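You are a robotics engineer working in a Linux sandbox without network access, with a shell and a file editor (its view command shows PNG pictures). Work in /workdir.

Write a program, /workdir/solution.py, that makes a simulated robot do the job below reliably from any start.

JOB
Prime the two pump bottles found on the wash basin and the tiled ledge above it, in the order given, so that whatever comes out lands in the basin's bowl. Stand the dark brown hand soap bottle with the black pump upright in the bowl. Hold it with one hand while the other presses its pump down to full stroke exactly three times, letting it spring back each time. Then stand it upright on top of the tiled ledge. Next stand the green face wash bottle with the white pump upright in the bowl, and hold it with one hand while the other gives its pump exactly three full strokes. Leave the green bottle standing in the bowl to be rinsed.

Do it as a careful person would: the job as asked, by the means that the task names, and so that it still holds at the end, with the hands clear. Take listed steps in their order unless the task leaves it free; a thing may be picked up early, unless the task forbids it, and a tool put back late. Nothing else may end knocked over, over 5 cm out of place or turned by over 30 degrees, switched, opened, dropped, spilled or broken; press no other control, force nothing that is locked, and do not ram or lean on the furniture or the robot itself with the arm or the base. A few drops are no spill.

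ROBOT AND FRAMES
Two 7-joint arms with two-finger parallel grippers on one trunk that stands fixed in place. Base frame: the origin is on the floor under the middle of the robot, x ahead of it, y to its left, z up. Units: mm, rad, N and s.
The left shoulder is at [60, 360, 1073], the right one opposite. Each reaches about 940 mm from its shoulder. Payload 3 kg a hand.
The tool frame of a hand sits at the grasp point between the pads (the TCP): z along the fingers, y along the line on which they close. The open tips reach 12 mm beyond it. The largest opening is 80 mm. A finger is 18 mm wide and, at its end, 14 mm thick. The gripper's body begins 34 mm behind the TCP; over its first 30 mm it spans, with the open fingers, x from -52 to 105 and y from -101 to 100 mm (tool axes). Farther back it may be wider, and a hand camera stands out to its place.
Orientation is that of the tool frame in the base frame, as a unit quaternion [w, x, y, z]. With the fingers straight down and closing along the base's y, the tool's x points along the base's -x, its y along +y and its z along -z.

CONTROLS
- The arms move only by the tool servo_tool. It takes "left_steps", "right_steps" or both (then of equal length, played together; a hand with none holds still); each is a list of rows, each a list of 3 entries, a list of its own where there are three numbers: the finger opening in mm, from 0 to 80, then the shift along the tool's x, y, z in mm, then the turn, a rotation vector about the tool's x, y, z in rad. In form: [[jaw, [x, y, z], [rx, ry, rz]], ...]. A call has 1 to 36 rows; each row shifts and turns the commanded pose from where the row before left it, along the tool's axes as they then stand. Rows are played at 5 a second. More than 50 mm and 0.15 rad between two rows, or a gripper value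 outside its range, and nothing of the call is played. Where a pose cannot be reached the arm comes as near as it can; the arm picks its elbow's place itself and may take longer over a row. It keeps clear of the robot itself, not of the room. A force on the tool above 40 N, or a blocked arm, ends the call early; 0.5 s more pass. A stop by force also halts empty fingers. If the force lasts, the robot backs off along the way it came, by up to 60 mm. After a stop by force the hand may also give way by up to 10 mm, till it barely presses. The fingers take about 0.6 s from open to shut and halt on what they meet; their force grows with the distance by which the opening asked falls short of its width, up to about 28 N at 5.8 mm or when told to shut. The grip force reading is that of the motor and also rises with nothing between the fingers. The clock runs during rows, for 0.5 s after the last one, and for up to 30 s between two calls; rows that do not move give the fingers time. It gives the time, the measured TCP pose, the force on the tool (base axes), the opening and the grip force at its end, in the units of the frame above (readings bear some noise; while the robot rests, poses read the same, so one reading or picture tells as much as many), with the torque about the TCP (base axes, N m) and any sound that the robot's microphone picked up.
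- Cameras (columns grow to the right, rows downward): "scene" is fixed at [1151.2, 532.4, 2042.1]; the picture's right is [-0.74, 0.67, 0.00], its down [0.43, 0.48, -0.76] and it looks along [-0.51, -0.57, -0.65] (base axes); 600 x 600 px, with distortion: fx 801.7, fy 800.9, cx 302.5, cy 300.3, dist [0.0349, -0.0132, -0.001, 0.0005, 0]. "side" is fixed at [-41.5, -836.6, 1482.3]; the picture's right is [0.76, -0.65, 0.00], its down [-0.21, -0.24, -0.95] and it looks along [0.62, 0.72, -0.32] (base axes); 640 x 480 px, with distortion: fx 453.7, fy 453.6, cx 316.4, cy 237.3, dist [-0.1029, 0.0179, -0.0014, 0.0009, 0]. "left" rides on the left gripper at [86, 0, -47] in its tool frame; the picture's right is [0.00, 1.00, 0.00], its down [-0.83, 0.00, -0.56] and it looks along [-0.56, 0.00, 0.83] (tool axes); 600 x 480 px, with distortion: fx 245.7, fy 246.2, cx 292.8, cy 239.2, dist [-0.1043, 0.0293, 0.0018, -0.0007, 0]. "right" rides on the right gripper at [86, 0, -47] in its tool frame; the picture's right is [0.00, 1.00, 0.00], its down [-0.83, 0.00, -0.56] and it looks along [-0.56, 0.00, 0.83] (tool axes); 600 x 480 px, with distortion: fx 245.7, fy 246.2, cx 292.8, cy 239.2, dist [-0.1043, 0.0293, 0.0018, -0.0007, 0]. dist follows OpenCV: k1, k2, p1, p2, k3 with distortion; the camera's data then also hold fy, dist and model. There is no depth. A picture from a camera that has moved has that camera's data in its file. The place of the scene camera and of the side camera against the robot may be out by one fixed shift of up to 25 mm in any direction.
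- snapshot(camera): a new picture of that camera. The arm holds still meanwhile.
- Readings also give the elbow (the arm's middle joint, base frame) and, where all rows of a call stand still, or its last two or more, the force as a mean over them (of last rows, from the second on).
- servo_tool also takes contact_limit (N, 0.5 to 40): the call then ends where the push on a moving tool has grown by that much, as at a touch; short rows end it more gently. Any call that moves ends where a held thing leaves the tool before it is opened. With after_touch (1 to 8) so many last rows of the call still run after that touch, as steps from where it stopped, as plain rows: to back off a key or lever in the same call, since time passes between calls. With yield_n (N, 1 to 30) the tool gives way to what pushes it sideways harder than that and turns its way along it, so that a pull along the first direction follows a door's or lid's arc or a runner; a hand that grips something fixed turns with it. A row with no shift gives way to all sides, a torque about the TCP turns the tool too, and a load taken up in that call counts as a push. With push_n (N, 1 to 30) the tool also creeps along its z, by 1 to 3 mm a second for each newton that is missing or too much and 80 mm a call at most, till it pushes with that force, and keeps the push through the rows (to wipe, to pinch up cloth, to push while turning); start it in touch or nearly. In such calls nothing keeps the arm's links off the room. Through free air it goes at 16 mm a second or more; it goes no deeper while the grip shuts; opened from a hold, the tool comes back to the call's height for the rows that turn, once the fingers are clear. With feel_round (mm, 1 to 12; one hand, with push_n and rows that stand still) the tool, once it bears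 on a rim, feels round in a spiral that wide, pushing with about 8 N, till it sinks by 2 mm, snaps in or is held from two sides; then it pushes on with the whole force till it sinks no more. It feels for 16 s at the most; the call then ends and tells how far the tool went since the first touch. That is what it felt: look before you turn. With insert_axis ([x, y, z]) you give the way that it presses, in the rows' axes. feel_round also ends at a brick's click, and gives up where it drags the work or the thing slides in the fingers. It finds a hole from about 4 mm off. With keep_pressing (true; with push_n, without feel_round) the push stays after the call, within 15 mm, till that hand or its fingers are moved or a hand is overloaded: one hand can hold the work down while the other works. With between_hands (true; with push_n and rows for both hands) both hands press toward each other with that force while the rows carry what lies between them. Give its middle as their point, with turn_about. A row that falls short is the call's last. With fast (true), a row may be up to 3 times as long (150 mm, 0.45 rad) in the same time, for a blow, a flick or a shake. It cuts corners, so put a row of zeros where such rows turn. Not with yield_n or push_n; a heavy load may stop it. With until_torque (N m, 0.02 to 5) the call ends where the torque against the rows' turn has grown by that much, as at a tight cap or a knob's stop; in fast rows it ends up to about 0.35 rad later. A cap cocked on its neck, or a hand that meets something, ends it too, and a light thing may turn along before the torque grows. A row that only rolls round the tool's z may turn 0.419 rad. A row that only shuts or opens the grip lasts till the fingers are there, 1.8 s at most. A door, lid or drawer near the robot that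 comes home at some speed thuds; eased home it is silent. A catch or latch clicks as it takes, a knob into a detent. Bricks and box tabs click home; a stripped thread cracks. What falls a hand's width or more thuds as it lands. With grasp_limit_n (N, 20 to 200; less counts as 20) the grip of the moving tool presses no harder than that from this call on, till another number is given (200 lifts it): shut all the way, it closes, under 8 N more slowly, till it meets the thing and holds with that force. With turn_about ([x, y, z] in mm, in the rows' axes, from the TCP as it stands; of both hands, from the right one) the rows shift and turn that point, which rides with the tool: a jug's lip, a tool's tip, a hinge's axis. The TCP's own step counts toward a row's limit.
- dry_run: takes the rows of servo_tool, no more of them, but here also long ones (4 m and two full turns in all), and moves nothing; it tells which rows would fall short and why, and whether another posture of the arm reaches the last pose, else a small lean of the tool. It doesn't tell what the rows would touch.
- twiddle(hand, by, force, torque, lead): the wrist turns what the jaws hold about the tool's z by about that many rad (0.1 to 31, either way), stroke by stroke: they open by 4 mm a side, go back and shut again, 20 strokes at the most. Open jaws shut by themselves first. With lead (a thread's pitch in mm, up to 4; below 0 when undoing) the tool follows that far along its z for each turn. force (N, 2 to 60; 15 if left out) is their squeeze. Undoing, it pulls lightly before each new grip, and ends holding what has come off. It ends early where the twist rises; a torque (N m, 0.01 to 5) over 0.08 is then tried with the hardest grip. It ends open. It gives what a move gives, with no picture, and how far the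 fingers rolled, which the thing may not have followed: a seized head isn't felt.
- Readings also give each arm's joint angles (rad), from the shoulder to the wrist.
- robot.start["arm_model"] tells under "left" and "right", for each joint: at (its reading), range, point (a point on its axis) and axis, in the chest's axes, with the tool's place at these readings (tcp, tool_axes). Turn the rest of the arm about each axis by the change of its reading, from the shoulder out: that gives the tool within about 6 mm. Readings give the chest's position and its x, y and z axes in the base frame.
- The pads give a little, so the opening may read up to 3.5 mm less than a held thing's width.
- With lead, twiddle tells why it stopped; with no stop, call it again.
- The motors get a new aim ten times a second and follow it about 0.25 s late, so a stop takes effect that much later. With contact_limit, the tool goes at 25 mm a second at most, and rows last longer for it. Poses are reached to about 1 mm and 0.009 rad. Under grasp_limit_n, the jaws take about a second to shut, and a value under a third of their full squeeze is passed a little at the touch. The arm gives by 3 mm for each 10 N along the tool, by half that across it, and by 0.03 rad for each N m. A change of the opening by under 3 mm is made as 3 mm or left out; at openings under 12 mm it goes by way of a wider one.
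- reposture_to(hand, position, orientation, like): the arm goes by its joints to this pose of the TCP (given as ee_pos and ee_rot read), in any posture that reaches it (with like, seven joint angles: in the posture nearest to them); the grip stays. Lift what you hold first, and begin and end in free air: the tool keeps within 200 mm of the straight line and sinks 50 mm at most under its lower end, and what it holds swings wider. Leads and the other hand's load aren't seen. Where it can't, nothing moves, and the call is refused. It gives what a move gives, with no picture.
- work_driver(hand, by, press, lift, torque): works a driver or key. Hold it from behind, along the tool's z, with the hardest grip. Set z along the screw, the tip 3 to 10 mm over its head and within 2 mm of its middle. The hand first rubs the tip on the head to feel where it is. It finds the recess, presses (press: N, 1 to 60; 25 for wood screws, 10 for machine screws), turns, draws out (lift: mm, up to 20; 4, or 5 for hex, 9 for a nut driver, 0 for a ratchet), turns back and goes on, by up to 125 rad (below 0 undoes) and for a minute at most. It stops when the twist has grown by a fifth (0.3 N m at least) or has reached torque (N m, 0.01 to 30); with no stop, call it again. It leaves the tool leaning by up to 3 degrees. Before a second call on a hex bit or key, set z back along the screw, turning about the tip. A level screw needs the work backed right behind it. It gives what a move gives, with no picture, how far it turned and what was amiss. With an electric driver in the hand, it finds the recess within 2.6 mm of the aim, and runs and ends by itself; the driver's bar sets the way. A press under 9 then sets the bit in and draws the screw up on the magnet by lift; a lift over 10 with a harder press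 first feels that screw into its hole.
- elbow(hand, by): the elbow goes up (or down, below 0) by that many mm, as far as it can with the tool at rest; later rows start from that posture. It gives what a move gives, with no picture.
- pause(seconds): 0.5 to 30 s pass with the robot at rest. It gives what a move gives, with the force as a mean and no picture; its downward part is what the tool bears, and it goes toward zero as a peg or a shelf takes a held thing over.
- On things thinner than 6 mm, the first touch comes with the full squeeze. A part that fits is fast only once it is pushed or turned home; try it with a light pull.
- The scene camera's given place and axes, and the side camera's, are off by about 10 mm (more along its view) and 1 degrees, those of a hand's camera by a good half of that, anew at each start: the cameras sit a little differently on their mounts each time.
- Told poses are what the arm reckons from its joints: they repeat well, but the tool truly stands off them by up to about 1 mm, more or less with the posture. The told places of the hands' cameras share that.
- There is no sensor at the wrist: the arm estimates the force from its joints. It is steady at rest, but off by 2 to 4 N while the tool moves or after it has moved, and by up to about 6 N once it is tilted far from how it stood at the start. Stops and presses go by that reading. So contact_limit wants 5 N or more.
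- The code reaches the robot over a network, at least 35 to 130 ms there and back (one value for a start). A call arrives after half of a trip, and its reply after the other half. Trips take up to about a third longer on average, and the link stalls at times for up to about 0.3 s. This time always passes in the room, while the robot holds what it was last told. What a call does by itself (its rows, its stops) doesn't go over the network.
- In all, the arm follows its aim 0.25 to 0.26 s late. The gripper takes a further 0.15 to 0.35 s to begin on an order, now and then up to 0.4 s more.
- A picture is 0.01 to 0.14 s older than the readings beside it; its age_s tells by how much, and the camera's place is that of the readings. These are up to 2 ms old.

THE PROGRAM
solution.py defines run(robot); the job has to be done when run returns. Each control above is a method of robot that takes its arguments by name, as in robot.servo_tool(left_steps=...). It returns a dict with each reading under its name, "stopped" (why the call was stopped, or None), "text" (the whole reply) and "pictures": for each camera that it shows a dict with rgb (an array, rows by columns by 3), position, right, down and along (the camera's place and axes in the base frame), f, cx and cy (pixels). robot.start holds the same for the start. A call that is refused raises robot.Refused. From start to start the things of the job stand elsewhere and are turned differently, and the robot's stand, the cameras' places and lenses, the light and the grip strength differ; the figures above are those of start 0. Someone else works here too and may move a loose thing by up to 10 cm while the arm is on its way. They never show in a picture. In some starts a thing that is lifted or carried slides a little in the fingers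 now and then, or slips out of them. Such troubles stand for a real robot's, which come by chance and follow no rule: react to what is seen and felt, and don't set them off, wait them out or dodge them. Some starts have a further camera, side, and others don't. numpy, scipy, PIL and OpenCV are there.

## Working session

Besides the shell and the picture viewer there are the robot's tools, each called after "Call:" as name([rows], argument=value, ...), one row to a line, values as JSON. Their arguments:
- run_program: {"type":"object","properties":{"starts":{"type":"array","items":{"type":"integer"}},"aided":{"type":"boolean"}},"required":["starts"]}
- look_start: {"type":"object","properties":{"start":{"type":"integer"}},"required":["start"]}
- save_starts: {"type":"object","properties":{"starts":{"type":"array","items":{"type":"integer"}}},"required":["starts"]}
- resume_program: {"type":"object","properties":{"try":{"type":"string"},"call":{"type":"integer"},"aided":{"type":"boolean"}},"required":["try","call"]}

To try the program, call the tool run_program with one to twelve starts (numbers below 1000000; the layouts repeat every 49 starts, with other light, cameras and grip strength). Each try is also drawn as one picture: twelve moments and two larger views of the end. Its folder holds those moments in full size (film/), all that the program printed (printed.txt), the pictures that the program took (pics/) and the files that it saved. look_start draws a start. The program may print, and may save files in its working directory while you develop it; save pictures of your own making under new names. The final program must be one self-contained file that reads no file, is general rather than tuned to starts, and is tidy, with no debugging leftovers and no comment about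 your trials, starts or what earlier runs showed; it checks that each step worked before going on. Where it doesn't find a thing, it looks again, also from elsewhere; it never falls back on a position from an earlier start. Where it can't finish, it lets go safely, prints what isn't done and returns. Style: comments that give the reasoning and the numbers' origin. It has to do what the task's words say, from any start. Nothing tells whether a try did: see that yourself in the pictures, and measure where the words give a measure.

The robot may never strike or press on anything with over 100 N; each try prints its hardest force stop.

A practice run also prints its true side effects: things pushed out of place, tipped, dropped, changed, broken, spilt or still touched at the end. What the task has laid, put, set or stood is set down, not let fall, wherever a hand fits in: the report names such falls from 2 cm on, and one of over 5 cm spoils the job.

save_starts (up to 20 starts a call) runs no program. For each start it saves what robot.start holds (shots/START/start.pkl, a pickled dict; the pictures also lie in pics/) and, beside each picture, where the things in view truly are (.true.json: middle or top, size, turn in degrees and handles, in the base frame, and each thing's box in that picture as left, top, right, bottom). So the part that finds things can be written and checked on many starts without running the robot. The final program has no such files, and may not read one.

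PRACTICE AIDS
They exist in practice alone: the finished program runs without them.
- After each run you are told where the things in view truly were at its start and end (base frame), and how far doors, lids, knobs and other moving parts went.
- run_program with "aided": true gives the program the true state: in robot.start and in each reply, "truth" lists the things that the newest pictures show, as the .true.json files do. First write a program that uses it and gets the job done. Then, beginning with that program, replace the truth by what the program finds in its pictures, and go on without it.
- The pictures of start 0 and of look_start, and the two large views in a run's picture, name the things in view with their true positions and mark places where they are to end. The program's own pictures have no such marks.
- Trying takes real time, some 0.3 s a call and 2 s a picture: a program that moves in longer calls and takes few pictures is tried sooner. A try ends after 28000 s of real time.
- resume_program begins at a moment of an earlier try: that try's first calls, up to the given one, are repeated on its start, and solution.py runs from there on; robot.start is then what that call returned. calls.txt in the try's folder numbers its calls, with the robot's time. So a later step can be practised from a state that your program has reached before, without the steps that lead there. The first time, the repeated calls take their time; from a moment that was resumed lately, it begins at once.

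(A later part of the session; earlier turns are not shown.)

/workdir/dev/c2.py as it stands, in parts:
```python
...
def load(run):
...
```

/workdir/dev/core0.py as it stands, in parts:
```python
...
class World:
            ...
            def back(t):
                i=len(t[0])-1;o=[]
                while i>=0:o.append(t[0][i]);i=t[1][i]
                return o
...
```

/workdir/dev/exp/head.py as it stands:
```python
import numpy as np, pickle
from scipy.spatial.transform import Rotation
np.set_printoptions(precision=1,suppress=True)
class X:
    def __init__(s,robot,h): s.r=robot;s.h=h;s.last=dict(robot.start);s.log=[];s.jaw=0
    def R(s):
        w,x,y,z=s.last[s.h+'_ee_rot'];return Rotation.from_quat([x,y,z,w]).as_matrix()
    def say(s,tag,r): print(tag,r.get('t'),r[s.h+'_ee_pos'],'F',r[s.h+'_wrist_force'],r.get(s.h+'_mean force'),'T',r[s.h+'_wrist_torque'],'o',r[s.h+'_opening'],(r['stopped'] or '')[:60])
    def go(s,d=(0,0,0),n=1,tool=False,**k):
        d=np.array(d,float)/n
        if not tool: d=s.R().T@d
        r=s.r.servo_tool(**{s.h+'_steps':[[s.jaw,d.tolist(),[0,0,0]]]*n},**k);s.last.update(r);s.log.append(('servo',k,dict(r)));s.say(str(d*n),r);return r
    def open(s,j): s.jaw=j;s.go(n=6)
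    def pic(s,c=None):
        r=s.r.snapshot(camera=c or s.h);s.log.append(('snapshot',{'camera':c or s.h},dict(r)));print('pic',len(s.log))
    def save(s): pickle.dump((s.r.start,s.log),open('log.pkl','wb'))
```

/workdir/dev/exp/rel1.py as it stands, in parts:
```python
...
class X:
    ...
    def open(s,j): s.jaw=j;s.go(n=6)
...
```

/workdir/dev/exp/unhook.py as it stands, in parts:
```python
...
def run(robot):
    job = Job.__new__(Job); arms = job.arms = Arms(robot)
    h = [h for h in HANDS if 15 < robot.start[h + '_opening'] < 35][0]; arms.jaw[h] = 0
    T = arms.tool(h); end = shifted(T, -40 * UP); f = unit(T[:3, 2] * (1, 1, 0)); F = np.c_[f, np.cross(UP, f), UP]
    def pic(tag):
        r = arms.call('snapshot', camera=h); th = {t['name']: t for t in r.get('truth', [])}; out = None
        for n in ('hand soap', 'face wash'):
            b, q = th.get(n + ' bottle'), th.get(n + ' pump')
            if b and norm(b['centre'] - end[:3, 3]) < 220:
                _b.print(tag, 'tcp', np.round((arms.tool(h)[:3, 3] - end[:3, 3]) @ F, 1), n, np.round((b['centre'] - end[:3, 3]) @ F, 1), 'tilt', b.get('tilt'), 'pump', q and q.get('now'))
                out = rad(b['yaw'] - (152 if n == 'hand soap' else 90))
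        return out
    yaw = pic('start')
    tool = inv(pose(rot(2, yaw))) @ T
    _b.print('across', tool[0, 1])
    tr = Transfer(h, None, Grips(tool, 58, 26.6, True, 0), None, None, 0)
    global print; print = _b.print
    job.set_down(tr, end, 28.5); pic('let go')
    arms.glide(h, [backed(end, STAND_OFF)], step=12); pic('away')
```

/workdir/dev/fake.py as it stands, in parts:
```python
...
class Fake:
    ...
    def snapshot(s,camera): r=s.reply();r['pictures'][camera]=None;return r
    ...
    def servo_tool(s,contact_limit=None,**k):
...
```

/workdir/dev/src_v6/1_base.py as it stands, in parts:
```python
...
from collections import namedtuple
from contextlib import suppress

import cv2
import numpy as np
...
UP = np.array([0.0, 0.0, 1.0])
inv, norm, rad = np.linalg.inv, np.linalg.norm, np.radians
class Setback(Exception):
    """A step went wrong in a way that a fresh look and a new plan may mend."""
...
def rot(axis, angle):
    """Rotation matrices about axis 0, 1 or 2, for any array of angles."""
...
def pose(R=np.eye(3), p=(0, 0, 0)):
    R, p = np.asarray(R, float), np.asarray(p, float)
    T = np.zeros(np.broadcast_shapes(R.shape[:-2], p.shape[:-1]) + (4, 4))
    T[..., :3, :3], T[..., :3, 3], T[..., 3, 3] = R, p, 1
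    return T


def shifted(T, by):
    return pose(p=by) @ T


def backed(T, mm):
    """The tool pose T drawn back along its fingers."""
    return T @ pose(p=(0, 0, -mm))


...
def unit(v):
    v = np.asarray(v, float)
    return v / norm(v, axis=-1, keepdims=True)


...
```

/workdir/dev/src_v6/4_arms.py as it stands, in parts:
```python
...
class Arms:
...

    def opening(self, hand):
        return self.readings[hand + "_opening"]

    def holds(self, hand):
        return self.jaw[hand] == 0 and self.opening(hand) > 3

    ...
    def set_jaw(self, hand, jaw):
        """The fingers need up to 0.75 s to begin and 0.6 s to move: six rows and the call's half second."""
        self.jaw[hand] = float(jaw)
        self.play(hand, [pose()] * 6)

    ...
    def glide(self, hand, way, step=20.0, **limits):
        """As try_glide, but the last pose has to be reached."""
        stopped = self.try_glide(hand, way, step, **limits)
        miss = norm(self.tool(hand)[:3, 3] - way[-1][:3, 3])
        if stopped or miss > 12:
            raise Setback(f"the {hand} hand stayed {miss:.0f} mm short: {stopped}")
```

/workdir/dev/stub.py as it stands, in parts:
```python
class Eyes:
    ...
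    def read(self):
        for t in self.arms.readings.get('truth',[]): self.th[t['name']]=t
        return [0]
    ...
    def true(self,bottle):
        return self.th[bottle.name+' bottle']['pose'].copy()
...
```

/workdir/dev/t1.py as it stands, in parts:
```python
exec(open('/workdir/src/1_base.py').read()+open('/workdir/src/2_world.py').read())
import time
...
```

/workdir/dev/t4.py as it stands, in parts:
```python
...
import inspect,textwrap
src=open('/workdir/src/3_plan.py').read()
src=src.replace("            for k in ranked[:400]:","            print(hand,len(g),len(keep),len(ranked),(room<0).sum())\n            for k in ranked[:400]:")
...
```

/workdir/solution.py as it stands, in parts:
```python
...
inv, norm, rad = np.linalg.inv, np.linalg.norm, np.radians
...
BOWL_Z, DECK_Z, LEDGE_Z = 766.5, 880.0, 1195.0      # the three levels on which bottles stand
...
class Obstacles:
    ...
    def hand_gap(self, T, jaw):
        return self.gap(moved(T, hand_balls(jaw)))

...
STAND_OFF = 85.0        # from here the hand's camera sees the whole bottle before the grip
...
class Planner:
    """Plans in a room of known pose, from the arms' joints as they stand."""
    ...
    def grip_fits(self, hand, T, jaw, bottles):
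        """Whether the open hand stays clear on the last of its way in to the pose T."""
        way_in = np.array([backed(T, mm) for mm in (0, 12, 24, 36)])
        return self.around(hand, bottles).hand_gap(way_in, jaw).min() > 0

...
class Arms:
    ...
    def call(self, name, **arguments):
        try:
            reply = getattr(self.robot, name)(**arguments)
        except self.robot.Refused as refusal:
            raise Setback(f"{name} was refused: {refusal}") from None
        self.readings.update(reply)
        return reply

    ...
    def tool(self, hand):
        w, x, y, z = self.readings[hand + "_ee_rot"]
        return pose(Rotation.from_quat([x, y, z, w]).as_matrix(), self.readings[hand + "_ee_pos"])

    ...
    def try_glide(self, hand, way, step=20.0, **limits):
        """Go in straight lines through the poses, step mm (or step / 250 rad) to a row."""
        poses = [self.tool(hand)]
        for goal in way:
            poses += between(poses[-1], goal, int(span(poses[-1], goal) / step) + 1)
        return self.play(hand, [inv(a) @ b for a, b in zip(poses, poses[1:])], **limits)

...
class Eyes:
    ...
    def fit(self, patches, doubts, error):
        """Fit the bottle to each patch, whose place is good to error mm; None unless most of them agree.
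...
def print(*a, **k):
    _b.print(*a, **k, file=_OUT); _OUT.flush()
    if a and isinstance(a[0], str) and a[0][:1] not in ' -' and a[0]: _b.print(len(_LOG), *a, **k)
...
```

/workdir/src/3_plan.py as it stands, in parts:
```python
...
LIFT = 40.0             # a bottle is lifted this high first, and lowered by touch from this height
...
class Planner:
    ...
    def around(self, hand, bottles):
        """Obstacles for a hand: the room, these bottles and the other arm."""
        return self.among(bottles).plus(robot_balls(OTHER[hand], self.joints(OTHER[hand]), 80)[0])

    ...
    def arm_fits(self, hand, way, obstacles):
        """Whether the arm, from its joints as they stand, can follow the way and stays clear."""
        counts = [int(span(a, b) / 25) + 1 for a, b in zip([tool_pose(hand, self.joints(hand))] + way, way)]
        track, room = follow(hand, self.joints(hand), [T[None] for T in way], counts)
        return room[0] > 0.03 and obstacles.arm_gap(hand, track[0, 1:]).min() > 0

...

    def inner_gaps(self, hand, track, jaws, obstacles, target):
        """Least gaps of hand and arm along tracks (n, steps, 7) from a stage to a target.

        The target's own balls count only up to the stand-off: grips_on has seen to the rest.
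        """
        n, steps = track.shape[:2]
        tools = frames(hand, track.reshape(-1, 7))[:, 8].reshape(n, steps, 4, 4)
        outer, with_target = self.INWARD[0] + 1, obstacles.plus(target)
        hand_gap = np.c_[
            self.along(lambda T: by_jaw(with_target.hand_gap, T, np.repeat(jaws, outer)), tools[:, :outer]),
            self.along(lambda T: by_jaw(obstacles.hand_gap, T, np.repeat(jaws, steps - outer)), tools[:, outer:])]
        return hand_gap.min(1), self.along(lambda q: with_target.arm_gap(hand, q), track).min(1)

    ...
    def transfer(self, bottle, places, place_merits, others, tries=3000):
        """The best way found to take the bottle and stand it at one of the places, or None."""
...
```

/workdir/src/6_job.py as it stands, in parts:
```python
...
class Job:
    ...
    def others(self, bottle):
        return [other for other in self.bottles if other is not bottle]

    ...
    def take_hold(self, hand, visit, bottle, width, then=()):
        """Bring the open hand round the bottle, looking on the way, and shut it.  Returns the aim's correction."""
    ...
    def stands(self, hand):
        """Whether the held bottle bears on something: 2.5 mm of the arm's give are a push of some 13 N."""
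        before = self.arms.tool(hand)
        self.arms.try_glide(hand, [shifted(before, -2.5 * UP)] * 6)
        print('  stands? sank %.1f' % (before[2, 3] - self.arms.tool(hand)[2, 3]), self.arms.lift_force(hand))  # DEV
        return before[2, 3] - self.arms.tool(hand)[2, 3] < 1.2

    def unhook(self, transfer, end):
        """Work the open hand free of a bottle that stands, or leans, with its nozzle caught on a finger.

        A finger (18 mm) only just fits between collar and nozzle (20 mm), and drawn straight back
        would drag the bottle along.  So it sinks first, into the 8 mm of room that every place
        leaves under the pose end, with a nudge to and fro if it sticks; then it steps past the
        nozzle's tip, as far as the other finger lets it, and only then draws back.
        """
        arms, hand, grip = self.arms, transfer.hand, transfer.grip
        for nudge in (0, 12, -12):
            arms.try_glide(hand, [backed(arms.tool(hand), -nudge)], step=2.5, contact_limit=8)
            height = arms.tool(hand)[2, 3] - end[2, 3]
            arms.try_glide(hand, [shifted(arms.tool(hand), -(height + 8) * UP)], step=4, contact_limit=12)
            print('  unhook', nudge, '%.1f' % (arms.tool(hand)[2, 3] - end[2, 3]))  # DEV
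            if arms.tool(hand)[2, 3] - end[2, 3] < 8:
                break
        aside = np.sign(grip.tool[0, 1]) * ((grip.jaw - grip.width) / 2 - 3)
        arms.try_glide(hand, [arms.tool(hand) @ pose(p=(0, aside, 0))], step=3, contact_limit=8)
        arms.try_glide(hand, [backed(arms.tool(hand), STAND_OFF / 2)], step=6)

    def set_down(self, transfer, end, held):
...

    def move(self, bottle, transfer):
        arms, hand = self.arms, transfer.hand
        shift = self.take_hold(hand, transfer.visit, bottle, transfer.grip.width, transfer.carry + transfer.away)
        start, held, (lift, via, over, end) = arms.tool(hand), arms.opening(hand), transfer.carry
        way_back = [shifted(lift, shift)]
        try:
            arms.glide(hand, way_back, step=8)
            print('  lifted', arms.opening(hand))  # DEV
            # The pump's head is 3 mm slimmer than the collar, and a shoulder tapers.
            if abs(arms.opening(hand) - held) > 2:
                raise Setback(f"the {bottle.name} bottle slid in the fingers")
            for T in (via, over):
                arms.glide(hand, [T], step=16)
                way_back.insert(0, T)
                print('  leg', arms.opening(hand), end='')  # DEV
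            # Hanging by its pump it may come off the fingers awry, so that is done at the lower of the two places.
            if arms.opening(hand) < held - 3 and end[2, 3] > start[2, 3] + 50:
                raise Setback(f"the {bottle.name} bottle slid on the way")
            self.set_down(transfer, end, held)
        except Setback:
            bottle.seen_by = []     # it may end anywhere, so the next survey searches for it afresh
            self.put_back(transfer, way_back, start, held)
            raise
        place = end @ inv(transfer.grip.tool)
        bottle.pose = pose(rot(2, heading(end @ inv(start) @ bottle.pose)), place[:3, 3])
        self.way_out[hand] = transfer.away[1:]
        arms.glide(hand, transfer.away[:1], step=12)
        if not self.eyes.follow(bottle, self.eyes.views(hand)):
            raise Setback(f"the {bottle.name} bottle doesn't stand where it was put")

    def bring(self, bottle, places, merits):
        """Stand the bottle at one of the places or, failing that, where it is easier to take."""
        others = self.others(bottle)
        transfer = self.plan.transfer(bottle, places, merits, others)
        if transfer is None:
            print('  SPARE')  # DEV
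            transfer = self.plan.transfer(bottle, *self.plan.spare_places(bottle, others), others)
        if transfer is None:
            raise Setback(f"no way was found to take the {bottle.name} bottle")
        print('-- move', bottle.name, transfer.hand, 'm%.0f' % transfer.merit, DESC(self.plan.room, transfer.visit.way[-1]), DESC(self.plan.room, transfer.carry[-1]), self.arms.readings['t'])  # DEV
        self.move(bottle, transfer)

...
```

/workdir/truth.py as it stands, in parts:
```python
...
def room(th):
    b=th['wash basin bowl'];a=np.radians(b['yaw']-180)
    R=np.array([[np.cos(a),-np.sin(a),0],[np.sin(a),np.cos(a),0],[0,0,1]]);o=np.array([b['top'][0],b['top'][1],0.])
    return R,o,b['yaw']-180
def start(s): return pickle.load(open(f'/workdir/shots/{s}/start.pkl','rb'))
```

Call:
resume_program(try="024_start248", call=29, aided=true)

```text
start 248: the program ran to its end; ended at 93 s after 13 calls; force stops 0; side effects: none; picture: runs/044_start248/film.png
truly, at the start (base frame, mm): hand soap bottle middle [704.0, -28.0, 949.0], turned 19.0 degrees; wash basin bowl top [460.0, 105.0, 766.0], turned 180.0 degrees; hand soap pump middle [700.0, -33.0, 1041.0], slid to -0.0 (shut 0.0, open 11.0); tiled ledge top [850.0, -250.0, 1195.0], turned 180.0 degrees; face wash bottle middle [822.0, 277.0, 1261.0], turned -4.0 degrees; face wash pump middle [822.0, 271.0, 1349.0], slid to -0.0 (shut 0.0, open 11.0)
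truly, at the end (base frame, mm): hand soap bottle middle [708.0, -40.0, 949.0], turned 47.0 degrees; wash basin bowl top [460.0, 105.0, 766.0], turned 180.0 degrees; hand soap pump middle [706.0, -46.0, 1041.0], slid to -0.0 (shut 0.0, open 11.0); tiled ledge top [850.0, -250.0, 1195.0], turned 180.0 degrees; face wash bottle middle [822.0, 277.0, 1261.0], turned -4.0 degrees; face wash pump middle [822.0, 271.0, 1349.0], slid to -0.0 (shut 0.0, open 11.0); basin tap lever middle [680.0, 117.0, 1009.0], turned to -0.0 degrees (shut 0.0, open 24.0); basin tap collar middle [698.0, 117.0, 989.0], turned to 0.0 degrees (shut -45.0, open 45.0); nose spray bottle middle [896.0, -164.0, 1229.0], turned -125.0 degrees; basin plug middle [700.0, 350.0, 893.0], turned 180.0 degrees; nose spray cap middle [896.0, -164.0, 1277.0], turned -125.0 degrees; cotton pad box middle [908.0, -273.0, 1229.0], turned 178.0 degrees
truly, parts that move: hand soap pump slides from 0 (shut) to 11 (open) mm: -0 at the start, -0 to -0 on the way, -0 at the end; face wash pump slides from 0 (shut) to 11 (open) mm: -0 at the start, -0 to -0 on the way, -0 at the end; basin tap lever turns from 0 (shut) to 24 (open) degrees: -0 at the start, -0 to -0 on the way, -0 at the end; basin tap collar turns from -45 (shut) to 45 (open) degrees: 0 at the start, 0 to 0 on the way, 0 at the end
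start tcp [ 0.  0. 40.] hand soap [ 12.6  -3.7 -47.6] tilt 3 pump -0.0
across 0.9481347831026805
  down stopped in row 11 (r 23.2 23.2
  sunk 18.8
  unhook 0 -8.0
let go tcp [-37.  -12.6  12.9] hand soap [ 11.8  -7.8 -65.6] tilt 0 pump -0.0
away tcp [-73.9   0.2  42.3] hand soap [ 11.8  -7.8 -65.6] tilt 0 pump -0.0
```

Call:
resume_program(try="019_start225", call=105, aided=true)

```text
start 225: the program ran to its end; ended at 229 s after 13 calls; force stops 0; side effects: none; picture: runs/045_start225/film.png
truly, at the start (base frame, mm): hand soap bottle middle [622.0, 87.0, 949.0], turned 128.0 degrees; wash basin bowl top [410.0, 205.0, 766.0], turned -180.0 degrees; hand soap pump middle [628.0, 84.0, 1041.0], slid to -0.0 (shut 0.0, open 11.0); tiled ledge top [800.0, -150.0, 1195.0], turned -180.0 degrees; face wash bottle middle [733.0, 351.0, 1261.0], turned -150.0 degrees; face wash pump middle [730.0, 356.0, 1349.0], slid to -0.0 (shut 0.0, open 11.0); deodorant cap middle [782.0, -398.0, 1306.0], turned -120.0 degrees; deodorant stick middle [782.0, -398.0, 1245.0], turned -120.0 degrees; body oil cap middle [778.0, -458.0, 1311.0], turned -120.0 degrees; body oil bottle middle [778.0, -458.0, 1248.0], turned -120.0 degrees; serum bottle middle [822.0, -376.0, 1265.0], turned -120.0 degrees; serum cap middle [822.0, -376.0, 1348.0], turned -120.0 degrees; hair paste cap middle [782.0, -515.0, 1270.0], turned -120.0 degrees; black basket middle [824.0, -452.0, 1242.0], turned 180.0 degrees; perfume cap middle [824.0, -478.0, 1341.0], turned -120.0 degrees; perfume bottle middle [824.0, -478.0, 1261.0], turned -120.0 degrees
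truly, at the end (base frame, mm): hand soap bottle middle [387.0, 260.0, 836.0], turned -164.0 degrees; wash basin bowl top [410.0, 205.0, 766.0], turned -180.0 degrees; hand soap pump middle [391.0, 264.0, 928.0], slid to -0.0 (shut 0.0, open 11.0); tiled ledge top [800.0, -150.0, 1195.0], turned -180.0 degrees; face wash bottle middle [733.0, 351.0, 1261.0], turned -150.0 degrees; face wash pump middle [730.0, 356.0, 1349.0], slid to -0.0 (shut 0.0, open 11.0); basin tap lever middle [630.0, 217.0, 1009.0], turned to -0.0 degrees (shut 0.0, open 24.0); basin tap collar middle [648.0, 217.0, 989.0], turned to 0.0 degrees (shut -45.0, open 45.0); basin plug middle [650.0, 450.0, 893.0], turned -180.0 degrees
truly, parts that move: hand soap pump slides from 0 (shut) to 11 (open) mm: -0 at the start, -0 to -0 on the way, -0 at the end; face wash pump slides from 0 (shut) to 11 (open) mm: -0 at the start, -0 to -0 on the way, -0 at the end; basin tap lever turns from 0 (shut) to 24 (open) degrees: -0 at the start, -0 to -0 on the way, -0 at the end; basin tap collar turns from -45 (shut) to 45 (open) degrees: 0 at the start, 0 to 0 on the way, 0 at the end
start tcp [ 0.  0. 40.] hand soap [  2.3  -2.  -42.2] tilt 2 pump -0.0
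across -0.8193882535054087
  down stopped in row 12 (r 19.1 23.5
  sunk 15.6
  unhook 0 -7.4
let go tcp [-39.8 -12.7   7.8] hand soap [  4.4  -5.6 -64.2] tilt 0 pump -0.0
away tcp [-79.2   0.2  28.4] hand soap [  4.4  -5.6 -64.2] tilt 0 pump -0.0
```

Call:
resume_program(try="025_start258", call=107, aided=true)

```text
start 258: the program ran to its end; ended at 242 s after 15 calls; force stops 0; side effects: hand soap pump is still touched; picture: runs/046_start258/film.png
truly, at the start (base frame, mm): hand soap bottle middle [647.0, -15.0, 949.0], turned -13.0 degrees; wash basin bowl top [410.0, 155.0, 766.0], turned 180.0 degrees; hand soap pump middle [641.0, -17.0, 1041.0], slid to -0.0 (shut 0.0, open 11.0); tiled ledge top [800.0, -200.0, 1195.0], turned 180.0 degrees; face wash bottle middle [766.0, -69.0, 1261.0], turned -72.0 degrees; face wash pump middle [761.0, -71.0, 1349.0], slid to -0.0 (shut 0.0, open 11.0)
truly, at the end (base frame, mm): hand soap bottle middle [733.0, 338.0, 1265.0], turned 24.0 degrees; wash basin bowl top [410.0, 155.0, 766.0], turned 180.0 degrees; hand soap pump middle [730.0, 332.0, 1357.0], slid to -0.0 (shut 0.0, open 11.0); tiled ledge top [800.0, -200.0, 1195.0], turned 180.0 degrees; face wash bottle middle [766.0, -69.0, 1261.0], turned -72.0 degrees; face wash pump middle [761.0, -71.0, 1349.0], slid to -0.0 (shut 0.0, open 11.0); empty plaster box middle [771.0, 508.0, 1222.0], turned -110.0 degrees; basin tap lever middle [630.0, 167.0, 1009.0], turned to -0.0 degrees (shut 0.0, open 24.0); basin tap collar middle [648.0, 167.0, 989.0], turned to 0.0 degrees (shut -45.0, open 45.0); nose spray cap middle [846.0, -114.0, 1277.0], turned -125.0 degrees
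truly, parts that move: hand soap pump slides from 0 (shut) to 11 (open) mm: -0 at the start, -0 to -0 on the way, -0 at the end; face wash pump slides from 0 (shut) to 11 (open) mm: -0 at the start, -0 to -0 on the way, -0 at the end; basin tap lever turns from 0 (shut) to 24 (open) degrees: -0 at the start, -0 to -0 on the way, -0 at the end; basin tap collar turns from -45 (shut) to 45 (open) degrees: 0 at the start, 0 to 0 on the way, 0 at the end
start tcp [ 0.  0. 40.] hand soap [-12.   -0.2 -39.9] tilt 16 pump -0.0
across -0.9349500050266725
  down stopped in row 12 (l 18.8 23.2
  sunk 18.8
  unhook 0 18.4
  unhook 12 -8.1
let go tcp [-27.5  13.2   7.2] hand soap [-34.   16.3 -62.9] tilt 2 pump -0.0
away tcp [-80.   -0.3  28.7] hand soap [-62.2  17.8 -63.9] tilt 1 pump -0.0
```

```bash
cd /workdir && python3 - <<'EOF'
p='src/6_job.py';s=open(p).read()
s=s.replace('''        arms.try_glide(hand, [backed(arms.tool(hand), STAND_OFF / 2)], step=6)
''','''        back = -unit(end[:3, 2] * (1, 1, 0))
        way = takewhile(lambda T: self.plan.grip_fits(hand, T, grip.jaw, []),
                        [shifted(arms.tool(hand), mm * back) for mm in np.arange(5, STAND_OFF, 5)])
        arms.try_glide(hand, list(way)[-1:], step=5, contact_limit=8)
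''')
s=s.replace('''nozzle's tip, as far as the other finger lets it, and only then draws back.''','''nozzle's tip, as far as the other finger lets it, and draws back level, as far as there is room.''')
open(p,'w').write(s)
p='src/1_base.py';s=open(p).read()
s=s.replace("from contextlib import suppress\n","from contextlib import suppress\nfrom itertools import takewhile\n")
open(p,'w').write(s)
p='dev/exp/unhook.py';s=open(p).read()
s=s.replace("    yaw = pic('start')\n","""    yaw = pic('start')
    th = {t['name']: t for t in arms.call('snapshot', camera='scene')['truth']}['wash basin bowl']
    job.plan = Planner(pose(rot(2, rad(th['yaw'] - 180)), np.array(th['top']) * (1, 1, 0)), arms.joints, np.random.default_rng(0))
""")
open(p,'w').write(s)
EOF
python3 -c "
import json;print([t for t in json.load(open('shots/0/pics/000_scene.true.json')) if 'bowl' in t['name']])" 2>&1 | cut -c1-400; ls shots/0 shots/0/pics; python3 build.py dev && cat dev/exp/unhook.py >> solution.py
```

```text
Traceback (most recent call last):
  File "<string>", line 2, in <module>
    import json;print([t for t in json.load(open('shots/0/pics/000_scene.true.json')) if 'bowl' in t['name']])
                                                                                                   ~^^^^^^^^
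TypeError: string indices must be integers, not 'str'
shots/0:
pics
start.pkl

shots/0/pics:
000_left.json
000_left.png
000_left.true.json
000_right.json
000_right.png
000_right.true.json
000_scene.json
000_scene.png
000_scene.true.json
000_side.json
000_side.png
000_side.true.json
dev 1692 lines
```

```bash
cd /workdir && python3 -c "
import json;d=json.load(open('shots/0/pics/000_scene.true.json'));print(d.keys());print([t for k in d if isinstance(d[k],list) for t in d[k] if isinstance(t,dict) and 'bowl' in t.get('name','')])" 2>&1 | cut -c1-600; tail -25 solution.py; grep -n "takewhile" solution.py
```

```text
dict_keys(['time_s', 'things'])
[{'name': 'wash basin bowl', 'top': [400.0, -110.0, 766.0], 'size': [200.0, 300.0], 'yaw': 135.0}]
        _pickle.dump((robot.start, _LOG), open('log.pkl', 'wb'))

# ---- experiment: resume with a slid bottle 40 mm over its place, and run the real set_down
SIGN = None
def run(robot):
    job = Job.__new__(Job); arms = job.arms = Arms(robot)
    h = [h for h in HANDS if 15 < robot.start[h + '_opening'] < 35][0]; arms.jaw[h] = 0
    T = arms.tool(h); end = shifted(T, -40 * UP); f = unit(T[:3, 2] * (1, 1, 0)); F = np.c_[f, np.cross(UP, f), UP]
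    def pic(tag):
        r = arms.call('snapshot', camera=h); th = {t['name']: t for t in r.get('truth', [])}; out = None
        for n in ('hand soap', 'face wash'):
            b, q = th.get(n + ' bottle'), th.get(n + ' pump')
            if b and norm(b['centre'] - end[:3, 3]) < 220:
                _b.print(tag, 'tcp', np.round((arms.tool(h)[:3, 3] - end[:3, 3]) @ F, 1), n, np.round((b['centre'] - end[:3, 3]) @ F, 1), 'tilt', b.get('tilt'), 'pump', q and q.get('now'))
                out = rad(b['yaw'] - (152 if n == 'hand soap' else 90))
        return out
    yaw = pic('start')
    th = {t['name']: t for t in arms.call('snapshot', camera='scene')['truth']}['wash basin bowl']
    job.plan = Planner(pose(rot(2, rad(th['yaw'] - 180)), np.array(th['top']) * (1, 1, 0)), arms.joints, np.random.default_rng(0))
    tool = inv(pose(rot(2, yaw))) @ T
    _b.print('across', tool[0, 1])
    tr = Transfer(h, None, Grips(tool, 58, 26.6, True, 0), None, None, 0)
    global print; print = _b.print
    job.set_down(tr, end, 28.5); pic('let go')
    arms.glide(h, [backed(end, STAND_OFF)], step=12); pic('away')
18:from itertools import takewhile
1452:        way = takewhile(lambda T: self.plan.grip_fits(hand, T, grip.jaw, []),
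```

Call:
resume_program(try="025_start258", call=107, aided=true)

```text
start 258: the program ran to its end; ended at 246 s after 18 calls; force stops 0; side effects: hand soap is still touched; hand soap pump is still touched; picture: runs/047_start258/film.png
truly, at the start (base frame, mm): hand soap bottle middle [647.0, -15.0, 949.0], turned -13.0 degrees; wash basin bowl top [410.0, 155.0, 766.0], turned 180.0 degrees; hand soap pump middle [641.0, -17.0, 1041.0], slid to -0.0 (shut 0.0, open 11.0); tiled ledge top [800.0, -200.0, 1195.0], turned 180.0 degrees; face wash bottle middle [766.0, -69.0, 1261.0], turned -72.0 degrees; face wash pump middle [761.0, -71.0, 1349.0], slid to -0.0 (shut 0.0, open 11.0)
truly, at the end (base frame, mm): hand soap bottle middle [724.0, 314.0, 1277.0], turned -30.0 degrees; wash basin bowl top [410.0, 155.0, 766.0], turned 180.0 degrees; hand soap pump middle [727.0, 332.0, 1367.0], slid to -0.0 (shut 0.0, open 11.0); tiled ledge top [800.0, -200.0, 1195.0], turned 180.0 degrees; face wash bottle middle [766.0, -69.0, 1261.0], turned -72.0 degrees; face wash pump middle [761.0, -71.0, 1349.0], slid to -0.0 (shut 0.0, open 11.0); empty plaster box middle [771.0, 508.0, 1222.0], turned -110.0 degrees; basin tap lever middle [630.0, 167.0, 1009.0], turned to -0.0 degrees (shut 0.0, open 24.0); basin tap collar middle [648.0, 167.0, 989.0], turned to 0.0 degrees (shut -45.0, open 45.0); nose spray cap middle [846.0, -114.0, 1277.0], turned -125.0 degrees
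truly, parts that move: hand soap pump slides from 0 (shut) to 11 (open) mm: -0 at the start, -0 to -0 on the way, -0 at the end; face wash pump slides from 0 (shut) to 11 (open) mm: -0 at the start, -0 to -0 on the way, -0 at the end; basin tap lever turns from 0 (shut) to 24 (open) degrees: -0 at the start, -0 to -0 on the way, -0 at the end; basin tap collar turns from -45 (shut) to 45 (open) degrees: 0 at the start, 0 to 0 on the way, 0 at the end
start tcp [ 0.  0. 40.] hand soap [-12.   -0.2 -39.9] tilt 16 pump -0.0
across -0.9349500050266725
  down stopped in row 12 (l 18.8 23.2
  sunk 18.7
  unhook 0 18.3
  unhook 12 16.4
  unhook -12 19.6
let go tcp [-78.8  13.   19.5] hand soap [-86.5  29.2 -60.9] tilt 12 pump -0.0
away tcp [-79.8  -0.2  29. ] hand soap [-87.8  18.1 -51.9] tilt 13 pump -0.0
```

Call:
resume_program(try="019_start225", call=105, aided=true)

```text
start 225: the program ran to its end; ended at 231 s after 14 calls; force stops 0; side effects: none; picture: runs/048_start225/film.png
truly, at the start (base frame, mm): hand soap bottle middle [622.0, 87.0, 949.0], turned 128.0 degrees; wash basin bowl top [410.0, 205.0, 766.0], turned -180.0 degrees; hand soap pump middle [628.0, 84.0, 1041.0], slid to -0.0 (shut 0.0, open 11.0); tiled ledge top [800.0, -150.0, 1195.0], turned -180.0 degrees; face wash bottle middle [733.0, 351.0, 1261.0], turned -150.0 degrees; face wash pump middle [730.0, 356.0, 1349.0], slid to -0.0 (shut 0.0, open 11.0); deodorant cap middle [782.0, -398.0, 1306.0], turned -120.0 degrees; deodorant stick middle [782.0, -398.0, 1245.0], turned -120.0 degrees; body oil cap middle [778.0, -458.0, 1311.0], turned -120.0 degrees; body oil bottle middle [778.0, -458.0, 1248.0], turned -120.0 degrees; serum bottle middle [822.0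, -376.0, 1265.0], turned -120.0 degrees; serum cap middle [822.0, -376.0, 1348.0], turned -120.0 degrees; hair paste cap middle [782.0, -515.0, 1270.0], turned -120.0 degrees; black basket middle [824.0, -452.0, 1242.0], turned 180.0 degrees; perfume cap middle [824.0, -478.0, 1341.0], turned -120.0 degrees; perfume bottle middle [824.0, -478.0, 1261.0], turned -120.0 degrees
truly, at the end (base frame, mm): hand soap bottle middle [389.0, 261.0, 836.0], turned -163.0 degrees; wash basin bowl top [410.0, 205.0, 766.0], turned -180.0 degrees; hand soap pump middle [393.0, 266.0, 928.0], slid to -0.0 (shut 0.0, open 11.0); tiled ledge top [800.0, -150.0, 1195.0], turned -180.0 degrees; face wash bottle middle [733.0, 351.0, 1261.0], turned -150.0 degrees; face wash pump middle [730.0, 356.0, 1349.0], slid to -0.0 (shut 0.0, open 11.0); basin tap lever middle [630.0, 217.0, 1009.0], turned to -0.0 degrees (shut 0.0, open 24.0); basin tap collar middle [648.0, 217.0, 989.0], turned to 0.0 degrees (shut -45.0, open 45.0); basin plug middle [650.0, 450.0, 893.0], turned -180.0 degrees
truly, parts that move: hand soap pump slides from 0 (shut) to 11 (open) mm: -0 at the start, -0 to -0 on the way, -0 at the end; face wash pump slides from 0 (shut) to 11 (open) mm: -0 at the start, -0 to -0 on the way, -0 at the end; basin tap lever turns from 0 (shut) to 24 (open) degrees: -0 at the start, -0 to -0 on the way, -0 at the end; basin tap collar turns from -45 (shut) to 45 (open) degrees: 0 at the start, 0 to 0 on the way, 0 at the end
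start tcp [ 0.  0. 40.] hand soap [  2.3  -2.  -42.2] tilt 2 pump -0.0
across -0.8193882535054087
  down stopped in row 12 (r 19.1 23.5
  sunk 17.5
  unhook 0 -8.2
let go tcp [-79.4 -12.6  -7.5] hand soap [  4.8  -7.8 -64.2] tilt 0 pump -0.0
away tcp [-79.9  -0.9  29.2] hand soap [  4.8  -7.8 -64.2] tilt 0 pump -0.0
```

Call:
resume_program(try="032_start225", call=34, aided=true)

```text
start 225: the program ran to its end; ended at 98 s after 18 calls; force stops 0; side effects: hand soap pump is still touched; picture: runs/049_start225/film.png
truly, at the start (base frame, mm): hand soap bottle middle [622.0, 87.0, 949.0], turned 128.0 degrees; wash basin bowl top [410.0, 205.0, 766.0], turned -180.0 degrees; hand soap pump middle [628.0, 84.0, 1041.0], slid to -0.0 (shut 0.0, open 11.0); tiled ledge top [800.0, -150.0, 1195.0], turned -180.0 degrees; face wash bottle middle [733.0, 351.0, 1261.0], turned -150.0 degrees; face wash pump middle [730.0, 356.0, 1349.0], slid to -0.0 (shut 0.0, open 11.0); deodorant cap middle [782.0, -398.0, 1306.0], turned -120.0 degrees; deodorant stick middle [782.0, -398.0, 1245.0], turned -120.0 degrees; body oil cap middle [778.0, -458.0, 1311.0], turned -120.0 degrees; body oil bottle middle [778.0, -458.0, 1248.0], turned -120.0 degrees; serum bottle middle [822.0, -376.0, 1265.0], turned -120.0 degrees; serum cap middle [822.0, -376.0, 1348.0], turned -120.0 degrees; hair paste cap middle [782.0, -515.0, 1270.0], turned -120.0 degrees; black basket middle [824.0, -452.0, 1242.0], turned 180.0 degrees; perfume cap middle [824.0, -478.0, 1341.0], turned -120.0 degrees; perfume bottle middle [824.0, -478.0, 1261.0], turned -120.0 degrees
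truly, at the end (base frame, mm): hand soap bottle middle [410.0, 108.0, 847.0], turned -178.0 degrees; wash basin bowl top [410.0, 205.0, 766.0], turned -180.0 degrees; hand soap pump middle [403.0, 101.0, 939.0], slid to -0.0 (shut 0.0, open 11.0); tiled ledge top [800.0, -150.0, 1195.0], turned -180.0 degrees; face wash bottle middle [733.0, 351.0, 1261.0], turned -150.0 degrees; face wash pump middle [730.0, 356.0, 1349.0], slid to -0.0 (shut 0.0, open 11.0); basin tap lever middle [630.0, 217.0, 1009.0], turned to -0.0 degrees (shut 0.0, open 24.0); basin tap collar middle [648.0, 217.0, 989.0], turned to 0.0 degrees (shut -45.0, open 45.0); basin plug middle [650.0, 450.0, 893.0], turned -180.0 degrees
truly, parts that move: hand soap pump slides from 0 (shut) to 11 (open) mm: -0 at the start, -0 to -0 on the way, -0 at the end; face wash pump slides from 0 (shut) to 11 (open) mm: -0 at the start, -0 to -0 on the way, -0 at the end; basin tap lever turns from 0 (shut) to 24 (open) degrees: -0 at the start, -0 to -0 on the way, -0 at the end; basin tap collar turns from -45 (shut) to 45 (open) degrees: 0 at the start, 0 to 0 on the way, 0 at the end
start tcp [ 0.  0. 40.] hand soap [-18.6  -3.6 -36.6] tilt 15 pump -0.0
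across 0.9784260492642193
  down stopped in row 11 (l 19.6 23.3
  sunk 19.1
  unhook 0 17.5
  unhook 12 15.1
  unhook -12 17.2
let go tcp [-48.3 -12.8  17.7] hand soap [-57.8 -39.1 -60.6] tilt 5 pump -0.0
away tcp [-79.7   0.4  27.9] hand soap [-85.6 -30.  -51.6] tilt 9 pump -0.0
```

```bash
cd /workdir && python3 - <<'EOF'
p='src/1_base.py';s=open(p).read()
s=s.replace("from itertools import takewhile\n","")
open(p,'w').write(s)
p='src/3_plan.py';s=open(p).read()
s=s.replace("    def inner_gaps(",'''    def levelled(self, hand, T, jaw, bottles):
        """The tool pose T with level fingers, or None if the way down to that and out of it doesn't fit."""
        level = T @ pose(rot(1, np.sign(T[2, 0]) * (np.arcsin(-T[2, 2]) - rad(2))))
        way, obstacles = [shifted(level, LIFT * UP), level, backed(level, STAND_OFF)], self.around(hand, bottles)
        fits = obstacles.hand_gap(np.array(way), jaw).min() > 0 and self.arm_fits(hand, way, obstacles)
        return level if fits else None

    def inner_gaps(''',1)
open(p,'w').write(s)
p='src/6_job.py';s=open(p).read()
a=s.index("    def unhook(");b=s.index("    def bring(")
new='''    def lower(self, hand, end, held):
        """Lower the bottle till it stands; held is the opening with which it was taken.

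        A bottle that has slid stands sooner than at the tool pose end.  The force is an estimate,
        off by up to 6 N, so a touch counts from 8 N, and an early one is tried with a push, unless
        the pads are on the pump's head, which that would work.
        """
        arms = self.arms
        arms.glide(hand, [shifted(end, LIFT * UP)], step=8)
        for _ in range(6):
            touched = arms.try_glide(hand, [shifted(end, -15 * UP)], step=2.5, contact_limit=8)
            print('  down', touched and touched[:20], '%.1f' % arms.height(hand, end), arms.opening(hand))  # DEV
            if not (touched and arms.holds(hand)):
                break
            if arms.height(hand, end) < 4 or arms.opening(hand) < held - 2 or self.stands(hand):
                return
        raise Setback("the bottle wasn't felt to stand")

    def let_go(self, hand, end, held, jaw):
        """Open the hand and bring it down to the pose end; returns whether it got there, or nearly.

        The nozzle of a bottle that has slid may lie on a finger, which has to sink away before it moves far.
        """
        arms = self.arms
        for opening in (min(held + 10, jaw), jaw):
            if arms.height(hand, end) > 4:
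                arms.set_jaw(hand, opening)
                arms.try_glide(hand, [end], step=4, contact_limit=12)
                print('  sunk', '%.1f' % arms.height(hand, end))  # DEV
        arms.set_jaw(hand, jaw)
        return arms.height(hand, end) < 10

    def set_down(self, bottle, transfer, end, held):
        """Stand the bottle where the tool pose end would, and get the fingers free of it.

        A finger (18 mm) only just fits between collar and nozzle (20 mm).  One that has slipped in
        there makes the bottle lean as it slants itself, is wedged by the bottle's weight, and can't
        sink.  Drawn back so, it would drag the bottle along; once it is level, it is loose.
        """
        arms, hand, grip = self.arms, transfer.hand, transfer.grip
        self.lower(hand, end, held)
        if self.let_go(hand, end, held, grip.jaw) or not grip.catch:
            return
        level = self.plan.levelled(hand, end, grip.jaw, self.others(bottle))
        print('  wedged; level', level is not None)  # DEV
        if level is not None:
            arms.set_jaw(hand, 0)
            arms.glide(hand, [shifted(end, LIFT * UP)], step=8)
            self.lower(hand, level, held)
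            self.let_go(hand, level, held, grip.jaw)
            arms.glide(hand, [backed(arms.tool(hand), STAND_OFF)], step=8)

    def put_back(self, bottle, transfer, way, start, held):
        """After a mishap, stand the bottle where it came from or, failing that, on what is straight below."""
        arms, hand = self.arms, transfer.hand
        try:
            if arms.holds(hand):
                arms.glide(hand, way, step=12)
                return self.set_down(bottle, transfer, start, held)
        except Setback:
            if arms.holds(hand):
                arms.try_glide(hand, [shifted(arms.tool(hand), (BOWL_Z - LEDGE_Z - 100) * UP)], step=4, contact_limit=8)
                arms.set_jaw(hand, 80)
        # The bottle is loose somewhere under the fingers, so they leave it upward.
        above = shifted(arms.tool(hand), 20 * UP)
        self.way_out[hand] = [above, backed(above, STAND_OFF)]

    def move(self, bottle, transfer):
        arms, hand = self.arms, transfer.hand
        shift = self.take_hold(hand, transfer.visit, bottle, transfer.grip.width, transfer.carry + transfer.away)
        start, held, (lift, via, over, end) = arms.tool(hand), arms.opening(hand), transfer.carry
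        way_back = []
        try:
            for T, step in ((shifted(lift, shift), 8), (via, 16), (over, 16)):
                way_back.insert(0, T) if not way_back else None
                arms.glide(hand, [T], step=step)
            self.set_down(bottle, transfer, end, held)
        except Setback:
            bottle.seen_by = []     # it may end anywhere, so the next survey searches for it afresh
            self.put_back(bottle, transfer, way_back, start, held)
            raise
'''
old_move=s[s.index("    def move("):b]
new=new[:new.index("    def move(")]+old_move
s=s[:a]+new+s[b:]
s=s.replace('''            # Hanging by its pump it may come off the fingers awry, so that is done at the lower of the two places.
            if arms.opening(hand) < held - 3 and end[2, 3] > start[2, 3] + 50:
                raise Setback(f"the {bottle.name} bottle slid on the way")
            self.set_down(transfer, end, held)
''','''            self.set_down(bottle, transfer, end, held)
''').replace("self.put_back(transfer, way_back, start, held)","self.put_back(bottle, transfer, way_back, start, held)")
open(p,'w').write(s)
p='src/4_arms.py';s=open(p).read()
s=s.replace('''    def opening(self, hand):''','''    def height(self, hand, T):
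        """How far the tool stands above the pose T."""
        return self.readings[hand + "_ee_pos"][2] - T[2, 3]

    def opening(self, hand):''')
open(p,'w').write(s)
p='dev/exp/unhook.py';s=open(p).read()
s=s.replace("job.set_down(tr, end, 28.5)","job.bottles = []; job.set_down(None, tr, end, 28.5)")
open(p,'w').write(s)
EOF
sed -n '/def move/,/def bring/p' src/6_job.py; python3 build.py dev && cat dev/exp/unhook.py >> solution.py
```

```text
    def move(self, bottle, transfer):
        arms, hand = self.arms, transfer.hand
        shift = self.take_hold(hand, transfer.visit, bottle, transfer.grip.width, transfer.carry + transfer.away)
        start, held, (lift, via, over, end) = arms.tool(hand), arms.opening(hand), transfer.carry
        way_back = [shifted(lift, shift)]
        try:
            arms.glide(hand, way_back, step=8)
            print('  lifted', arms.opening(hand))  # DEV
            # The pump's head is 3 mm slimmer than the collar, and a shoulder tapers.
            if abs(arms.opening(hand) - held) > 2:
                raise Setback(f"the {bottle.name} bottle slid in the fingers")
            for T in (via, over):
                arms.glide(hand, [T], step=16)
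                way_back.insert(0, T)
                print('  leg', arms.opening(hand), end='')  # DEV
            self.set_down(bottle, transfer, end, held)
        except Setback:
            bottle.seen_by = []     # it may end anywhere, so the next survey searches for it afresh
            self.put_back(bottle, transfer, way_back, start, held)
            raise
        place = end @ inv(transfer.grip.tool)
        bottle.pose = pose(rot(2, heading(end @ inv(start) @ bottle.pose)), place[:3, 3])
        self.way_out[hand] = transfer.away[1:]
        arms.glide(hand, transfer.away[:1], step=12)
        if not self.eyes.follow(bottle, self.eyes.views(hand)):
            raise Setback(f"the {bottle.name} bottle doesn't stand where it was put")

    def bring(self, bottle, places, merits):
dev 1700 lines
```

Call:
resume_program(try="025_start258", call=107, aided=true)

```text
start 258: the program ran to its end; ended at 237 s after 12 calls; force stops 0; side effects: hand soap pump is still touched; picture: runs/050_start258/film.png
truly, at the start (base frame, mm): hand soap bottle middle [647.0, -15.0, 949.0], turned -13.0 degrees; wash basin bowl top [410.0, 155.0, 766.0], turned 180.0 degrees; hand soap pump middle [641.0, -17.0, 1041.0], slid to -0.0 (shut 0.0, open 11.0); tiled ledge top [800.0, -200.0, 1195.0], turned 180.0 degrees; face wash bottle middle [766.0, -69.0, 1261.0], turned -72.0 degrees; face wash pump middle [761.0, -71.0, 1349.0], slid to -0.0 (shut 0.0, open 11.0)
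truly, at the end (base frame, mm): hand soap bottle middle [692.0, 308.0, 1283.0], turned -45.0 degrees; wash basin bowl top [410.0, 155.0, 766.0], turned 180.0 degrees; hand soap pump middle [721.0, 304.0, 1371.0], slid to -0.0 (shut 0.0, open 11.0); tiled ledge top [800.0, -200.0, 1195.0], turned 180.0 degrees; face wash bottle middle [766.0, -69.0, 1261.0], turned -72.0 degrees; face wash pump middle [761.0, -71.0, 1349.0], slid to -0.0 (shut 0.0, open 11.0); empty plaster box middle [771.0, 508.0, 1222.0], turned -110.0 degrees; basin tap lever middle [630.0, 167.0, 1009.0], turned to -0.0 degrees (shut 0.0, open 24.0); basin tap collar middle [648.0, 167.0, 989.0], turned to 0.0 degrees (shut -45.0, open 45.0); nose spray cap middle [846.0, -114.0, 1277.0], turned -125.0 degrees
truly, parts that move: hand soap pump slides from 0 (shut) to 11 (open) mm: -0 at the start, -0 to -0 on the way, -0 at the end; face wash pump slides from 0 (shut) to 11 (open) mm: -0 at the start, -0 to -0 on the way, -0 at the end; basin tap lever turns from 0 (shut) to 24 (open) degrees: -0 at the start, -0 to -0 on the way, -0 at the end; basin tap collar turns from -45 (shut) to 45 (open) degrees: 0 at the start, 0 to 0 on the way, 0 at the end
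start tcp [ 0.  0. 40.] hand soap [-12.   -0.2 -39.9] tilt 16 pump -0.0
across -0.9349500050266725
  down stopped in row 12 (l 18.8 23.2
  sunk 18.5
  sunk 0.3
let go tcp [0.1 0.3 0.1] hand soap [-23.8  14.7 -61.9] tilt 6 pump -0.0
away tcp [-79.4  -0.3  28.6] hand soap [-105.3   45.8  -45.9] tilt 22 pump -0.0
```

```bash
cd /workdir && cat > dev/exp/rel10_body.py <<'EOF'
def run(robot):
    h = [h for h in ('left', 'right') if 15 < robot.start[h + '_opening'] < 35][0]
    x = X(robot, h); R = x.R(); fwd = R[:, 2] * (1, 1, 0); fwd /= np.linalg.norm(fwd); side = np.cross((0, 0, 1), fwd)
    F = np.c_[fwd, side, (0, 0, 1)]; p0 = np.array(robot.start[h + '_ee_pos']) - (0, 0, 40)
    def say(tag, r):
        th = {t['name']: t for t in r.get('truth', [])}; p = np.array(x.last[h + '_ee_pos']); out = []
        for n in ('hand soap', 'face wash'):
            b, q = th.get(n + ' bottle'), th.get(n + ' pump')
            if b and np.linalg.norm(b['centre'] - p0) < 220 and tag == 'pic':
                out += [(b['centre'] - p0) @ F, 'tilt', b.get('tilt'), 'pump', q and q.get('now')]
        print(tag[:4], (p - p0) @ F, 'o', x.last[h + '_opening'], 'Fz', x.last[h + '_wrist_force'][2], *out, 'STOP' if r.get('stopped') else '')
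    x.say = say
    def pic():
        r = robot.snapshot(camera=h); x.log.append(('snapshot', {'camera': h}, dict(r), dict(x.last))); say('pic', r)
    def level(to):
        R = x.R(); a = np.arcsin(-R[2, 2]) - np.radians(to); v = R.T @ (-side) * a; n = int(abs(a) / 0.03) + 1
        r = robot.servo_tool(**{h + '_steps': [[x.jaw, [0, 0, 0], (v / n).tolist()]] * n}); x.last.update(r); say('level', r)
    x.go((0, 0, -55), 22, contact_limit=8); z0 = p0[2]
    z = lambda: x.last[h + '_ee_pos'][2]
    zt = z()
    sink = lambda d=0: x.go((0, 0, z0 - d - z()), 7, contact_limit=12)['stopped']
    x.open(JAW); sink(); pic()
    x.go((0, 0, zt + RISE - z()), 2); level(LEVEL); pic()
    sink(); x.open(58); sink(); pic()
    x.go((0, 0, -45), 8, tool=True); pic()
    x.go((0, 0, -40), 8, tool=True); pic()
    x.save()
EOF
(cat dev/exp/head.py; echo "JAW, RISE, LEVEL = 38, 3, 2"; cat dev/exp/rel10_body.py) > solution.py
```

```text
(no output)
```

Call:
resume_program(try="025_start258", call=107, aided=true)

```text
start 258: the program ran to its end; ended at 242 s after 15 calls; force stops 0; side effects: hand soap is still touched; hand soap pump is still touched; picture: runs/051_start258/film.png
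truly, at the start (base frame, mm): hand soap bottle middle [647.0, -15.0, 949.0], turned -13.0 degrees; wash basin bowl top [410.0, 155.0, 766.0], turned 180.0 degrees; hand soap pump middle [641.0, -17.0, 1041.0], slid to -0.0 (shut 0.0, open 11.0); tiled ledge top [800.0, -200.0, 1195.0], turned 180.0 degrees; face wash bottle middle [766.0, -69.0, 1261.0], turned -72.0 degrees; face wash pump middle [761.0, -71.0, 1349.0], slid to -0.0 (shut 0.0, open 11.0)
truly, at the end (base frame, mm): hand soap bottle middle [724.0, 330.0, 1267.0], turned -27.0 degrees; wash basin bowl top [410.0, 155.0, 766.0], turned 180.0 degrees; hand soap pump middle [723.0, 324.0, 1359.0], slid to -0.0 (shut 0.0, open 11.0); tiled ledge top [800.0, -200.0, 1195.0], turned 180.0 degrees; face wash bottle middle [766.0, -69.0, 1261.0], turned -72.0 degrees; face wash pump middle [761.0, -71.0, 1349.0], slid to -0.0 (shut 0.0, open 11.0); empty plaster box middle [771.0, 508.0, 1222.0], turned -110.0 degrees; basin tap lever middle [630.0, 167.0, 1009.0], turned to -0.0 degrees (shut 0.0, open 24.0); basin tap collar middle [648.0, 167.0, 989.0], turned to 0.0 degrees (shut -45.0, open 45.0); nose spray cap middle [846.0, -114.0, 1277.0], turned -125.0 degrees
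truly, parts that move: hand soap pump slides from 0 (shut) to 11 (open) mm: -0 at the start, -0 to -0 on the way, -0 at the end; face wash pump slides from 0 (shut) to 11 (open) mm: -0 at the start, -0 to -0 on the way, -0 at the end; basin tap lever turns from 0 (shut) to 24 (open) degrees: -0 at the start, -0 to -0 on the way, -0 at the end; basin tap collar turns from -45 (shut) to 45 (open) degrees: 0 at the start, 0 to 0 on the way, 0 at the end
[-51 [ 0.6  0.4 18.8] o 23.2 Fz 1.4 STOP
[0.  [ 0.7  0.6 18.7] o 38.2 Fz 1.5 
[-17 [ 0.3  0.6 18.7] o 38.2 Fz 2.9 STOP
pic [ 0.3  0.6 18.7] o 38.2 Fz 2.9 [-11.6   7.4 -60.9] tilt 15 pump -0.0 
[ 2. [ 0.6 -0.3 20.2] o 38.2 Fz -0.1 
leve [ 0.7 -0.3 20.7] o 38.2 Fz -0.9 
pic [ 0.7 -0.3 20.7] o 38.2 Fz -0.9 [  6.1  20.2 -59.9] tilt 9 pump -0.0 
[-20 [ 0.7  1.1 18.7] o 38.2 Fz 2.6 STOP
[0.  [ 0.5 -0.  17.4] o 58.3 Fz 0.5 
[-17 [ 0.4  1.5 16.1] o 58.5 Fz 3.2 STOP
pic [ 0.4  1.5 16.1] o 58.5 Fz 3.2 [  5.1  23.  -62.9] tilt 3 pump -0.0 
[  0 [-44.4   0.3  16.2] o 58.3 Fz -0.2 
pic [-44.4   0.3  16.2] o 58.3 Fz -0.2 [-32.2  20.2 -62.9] tilt 4 pump -0.0 
[  0 [-83.9   0.4  17.8] o 58.3 Fz 1.6 
pic [-83.9   0.4  17.8] o 58.3 Fz 1.6 [-72.8  23.5 -61.9] tilt 5 pump -0.0
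```

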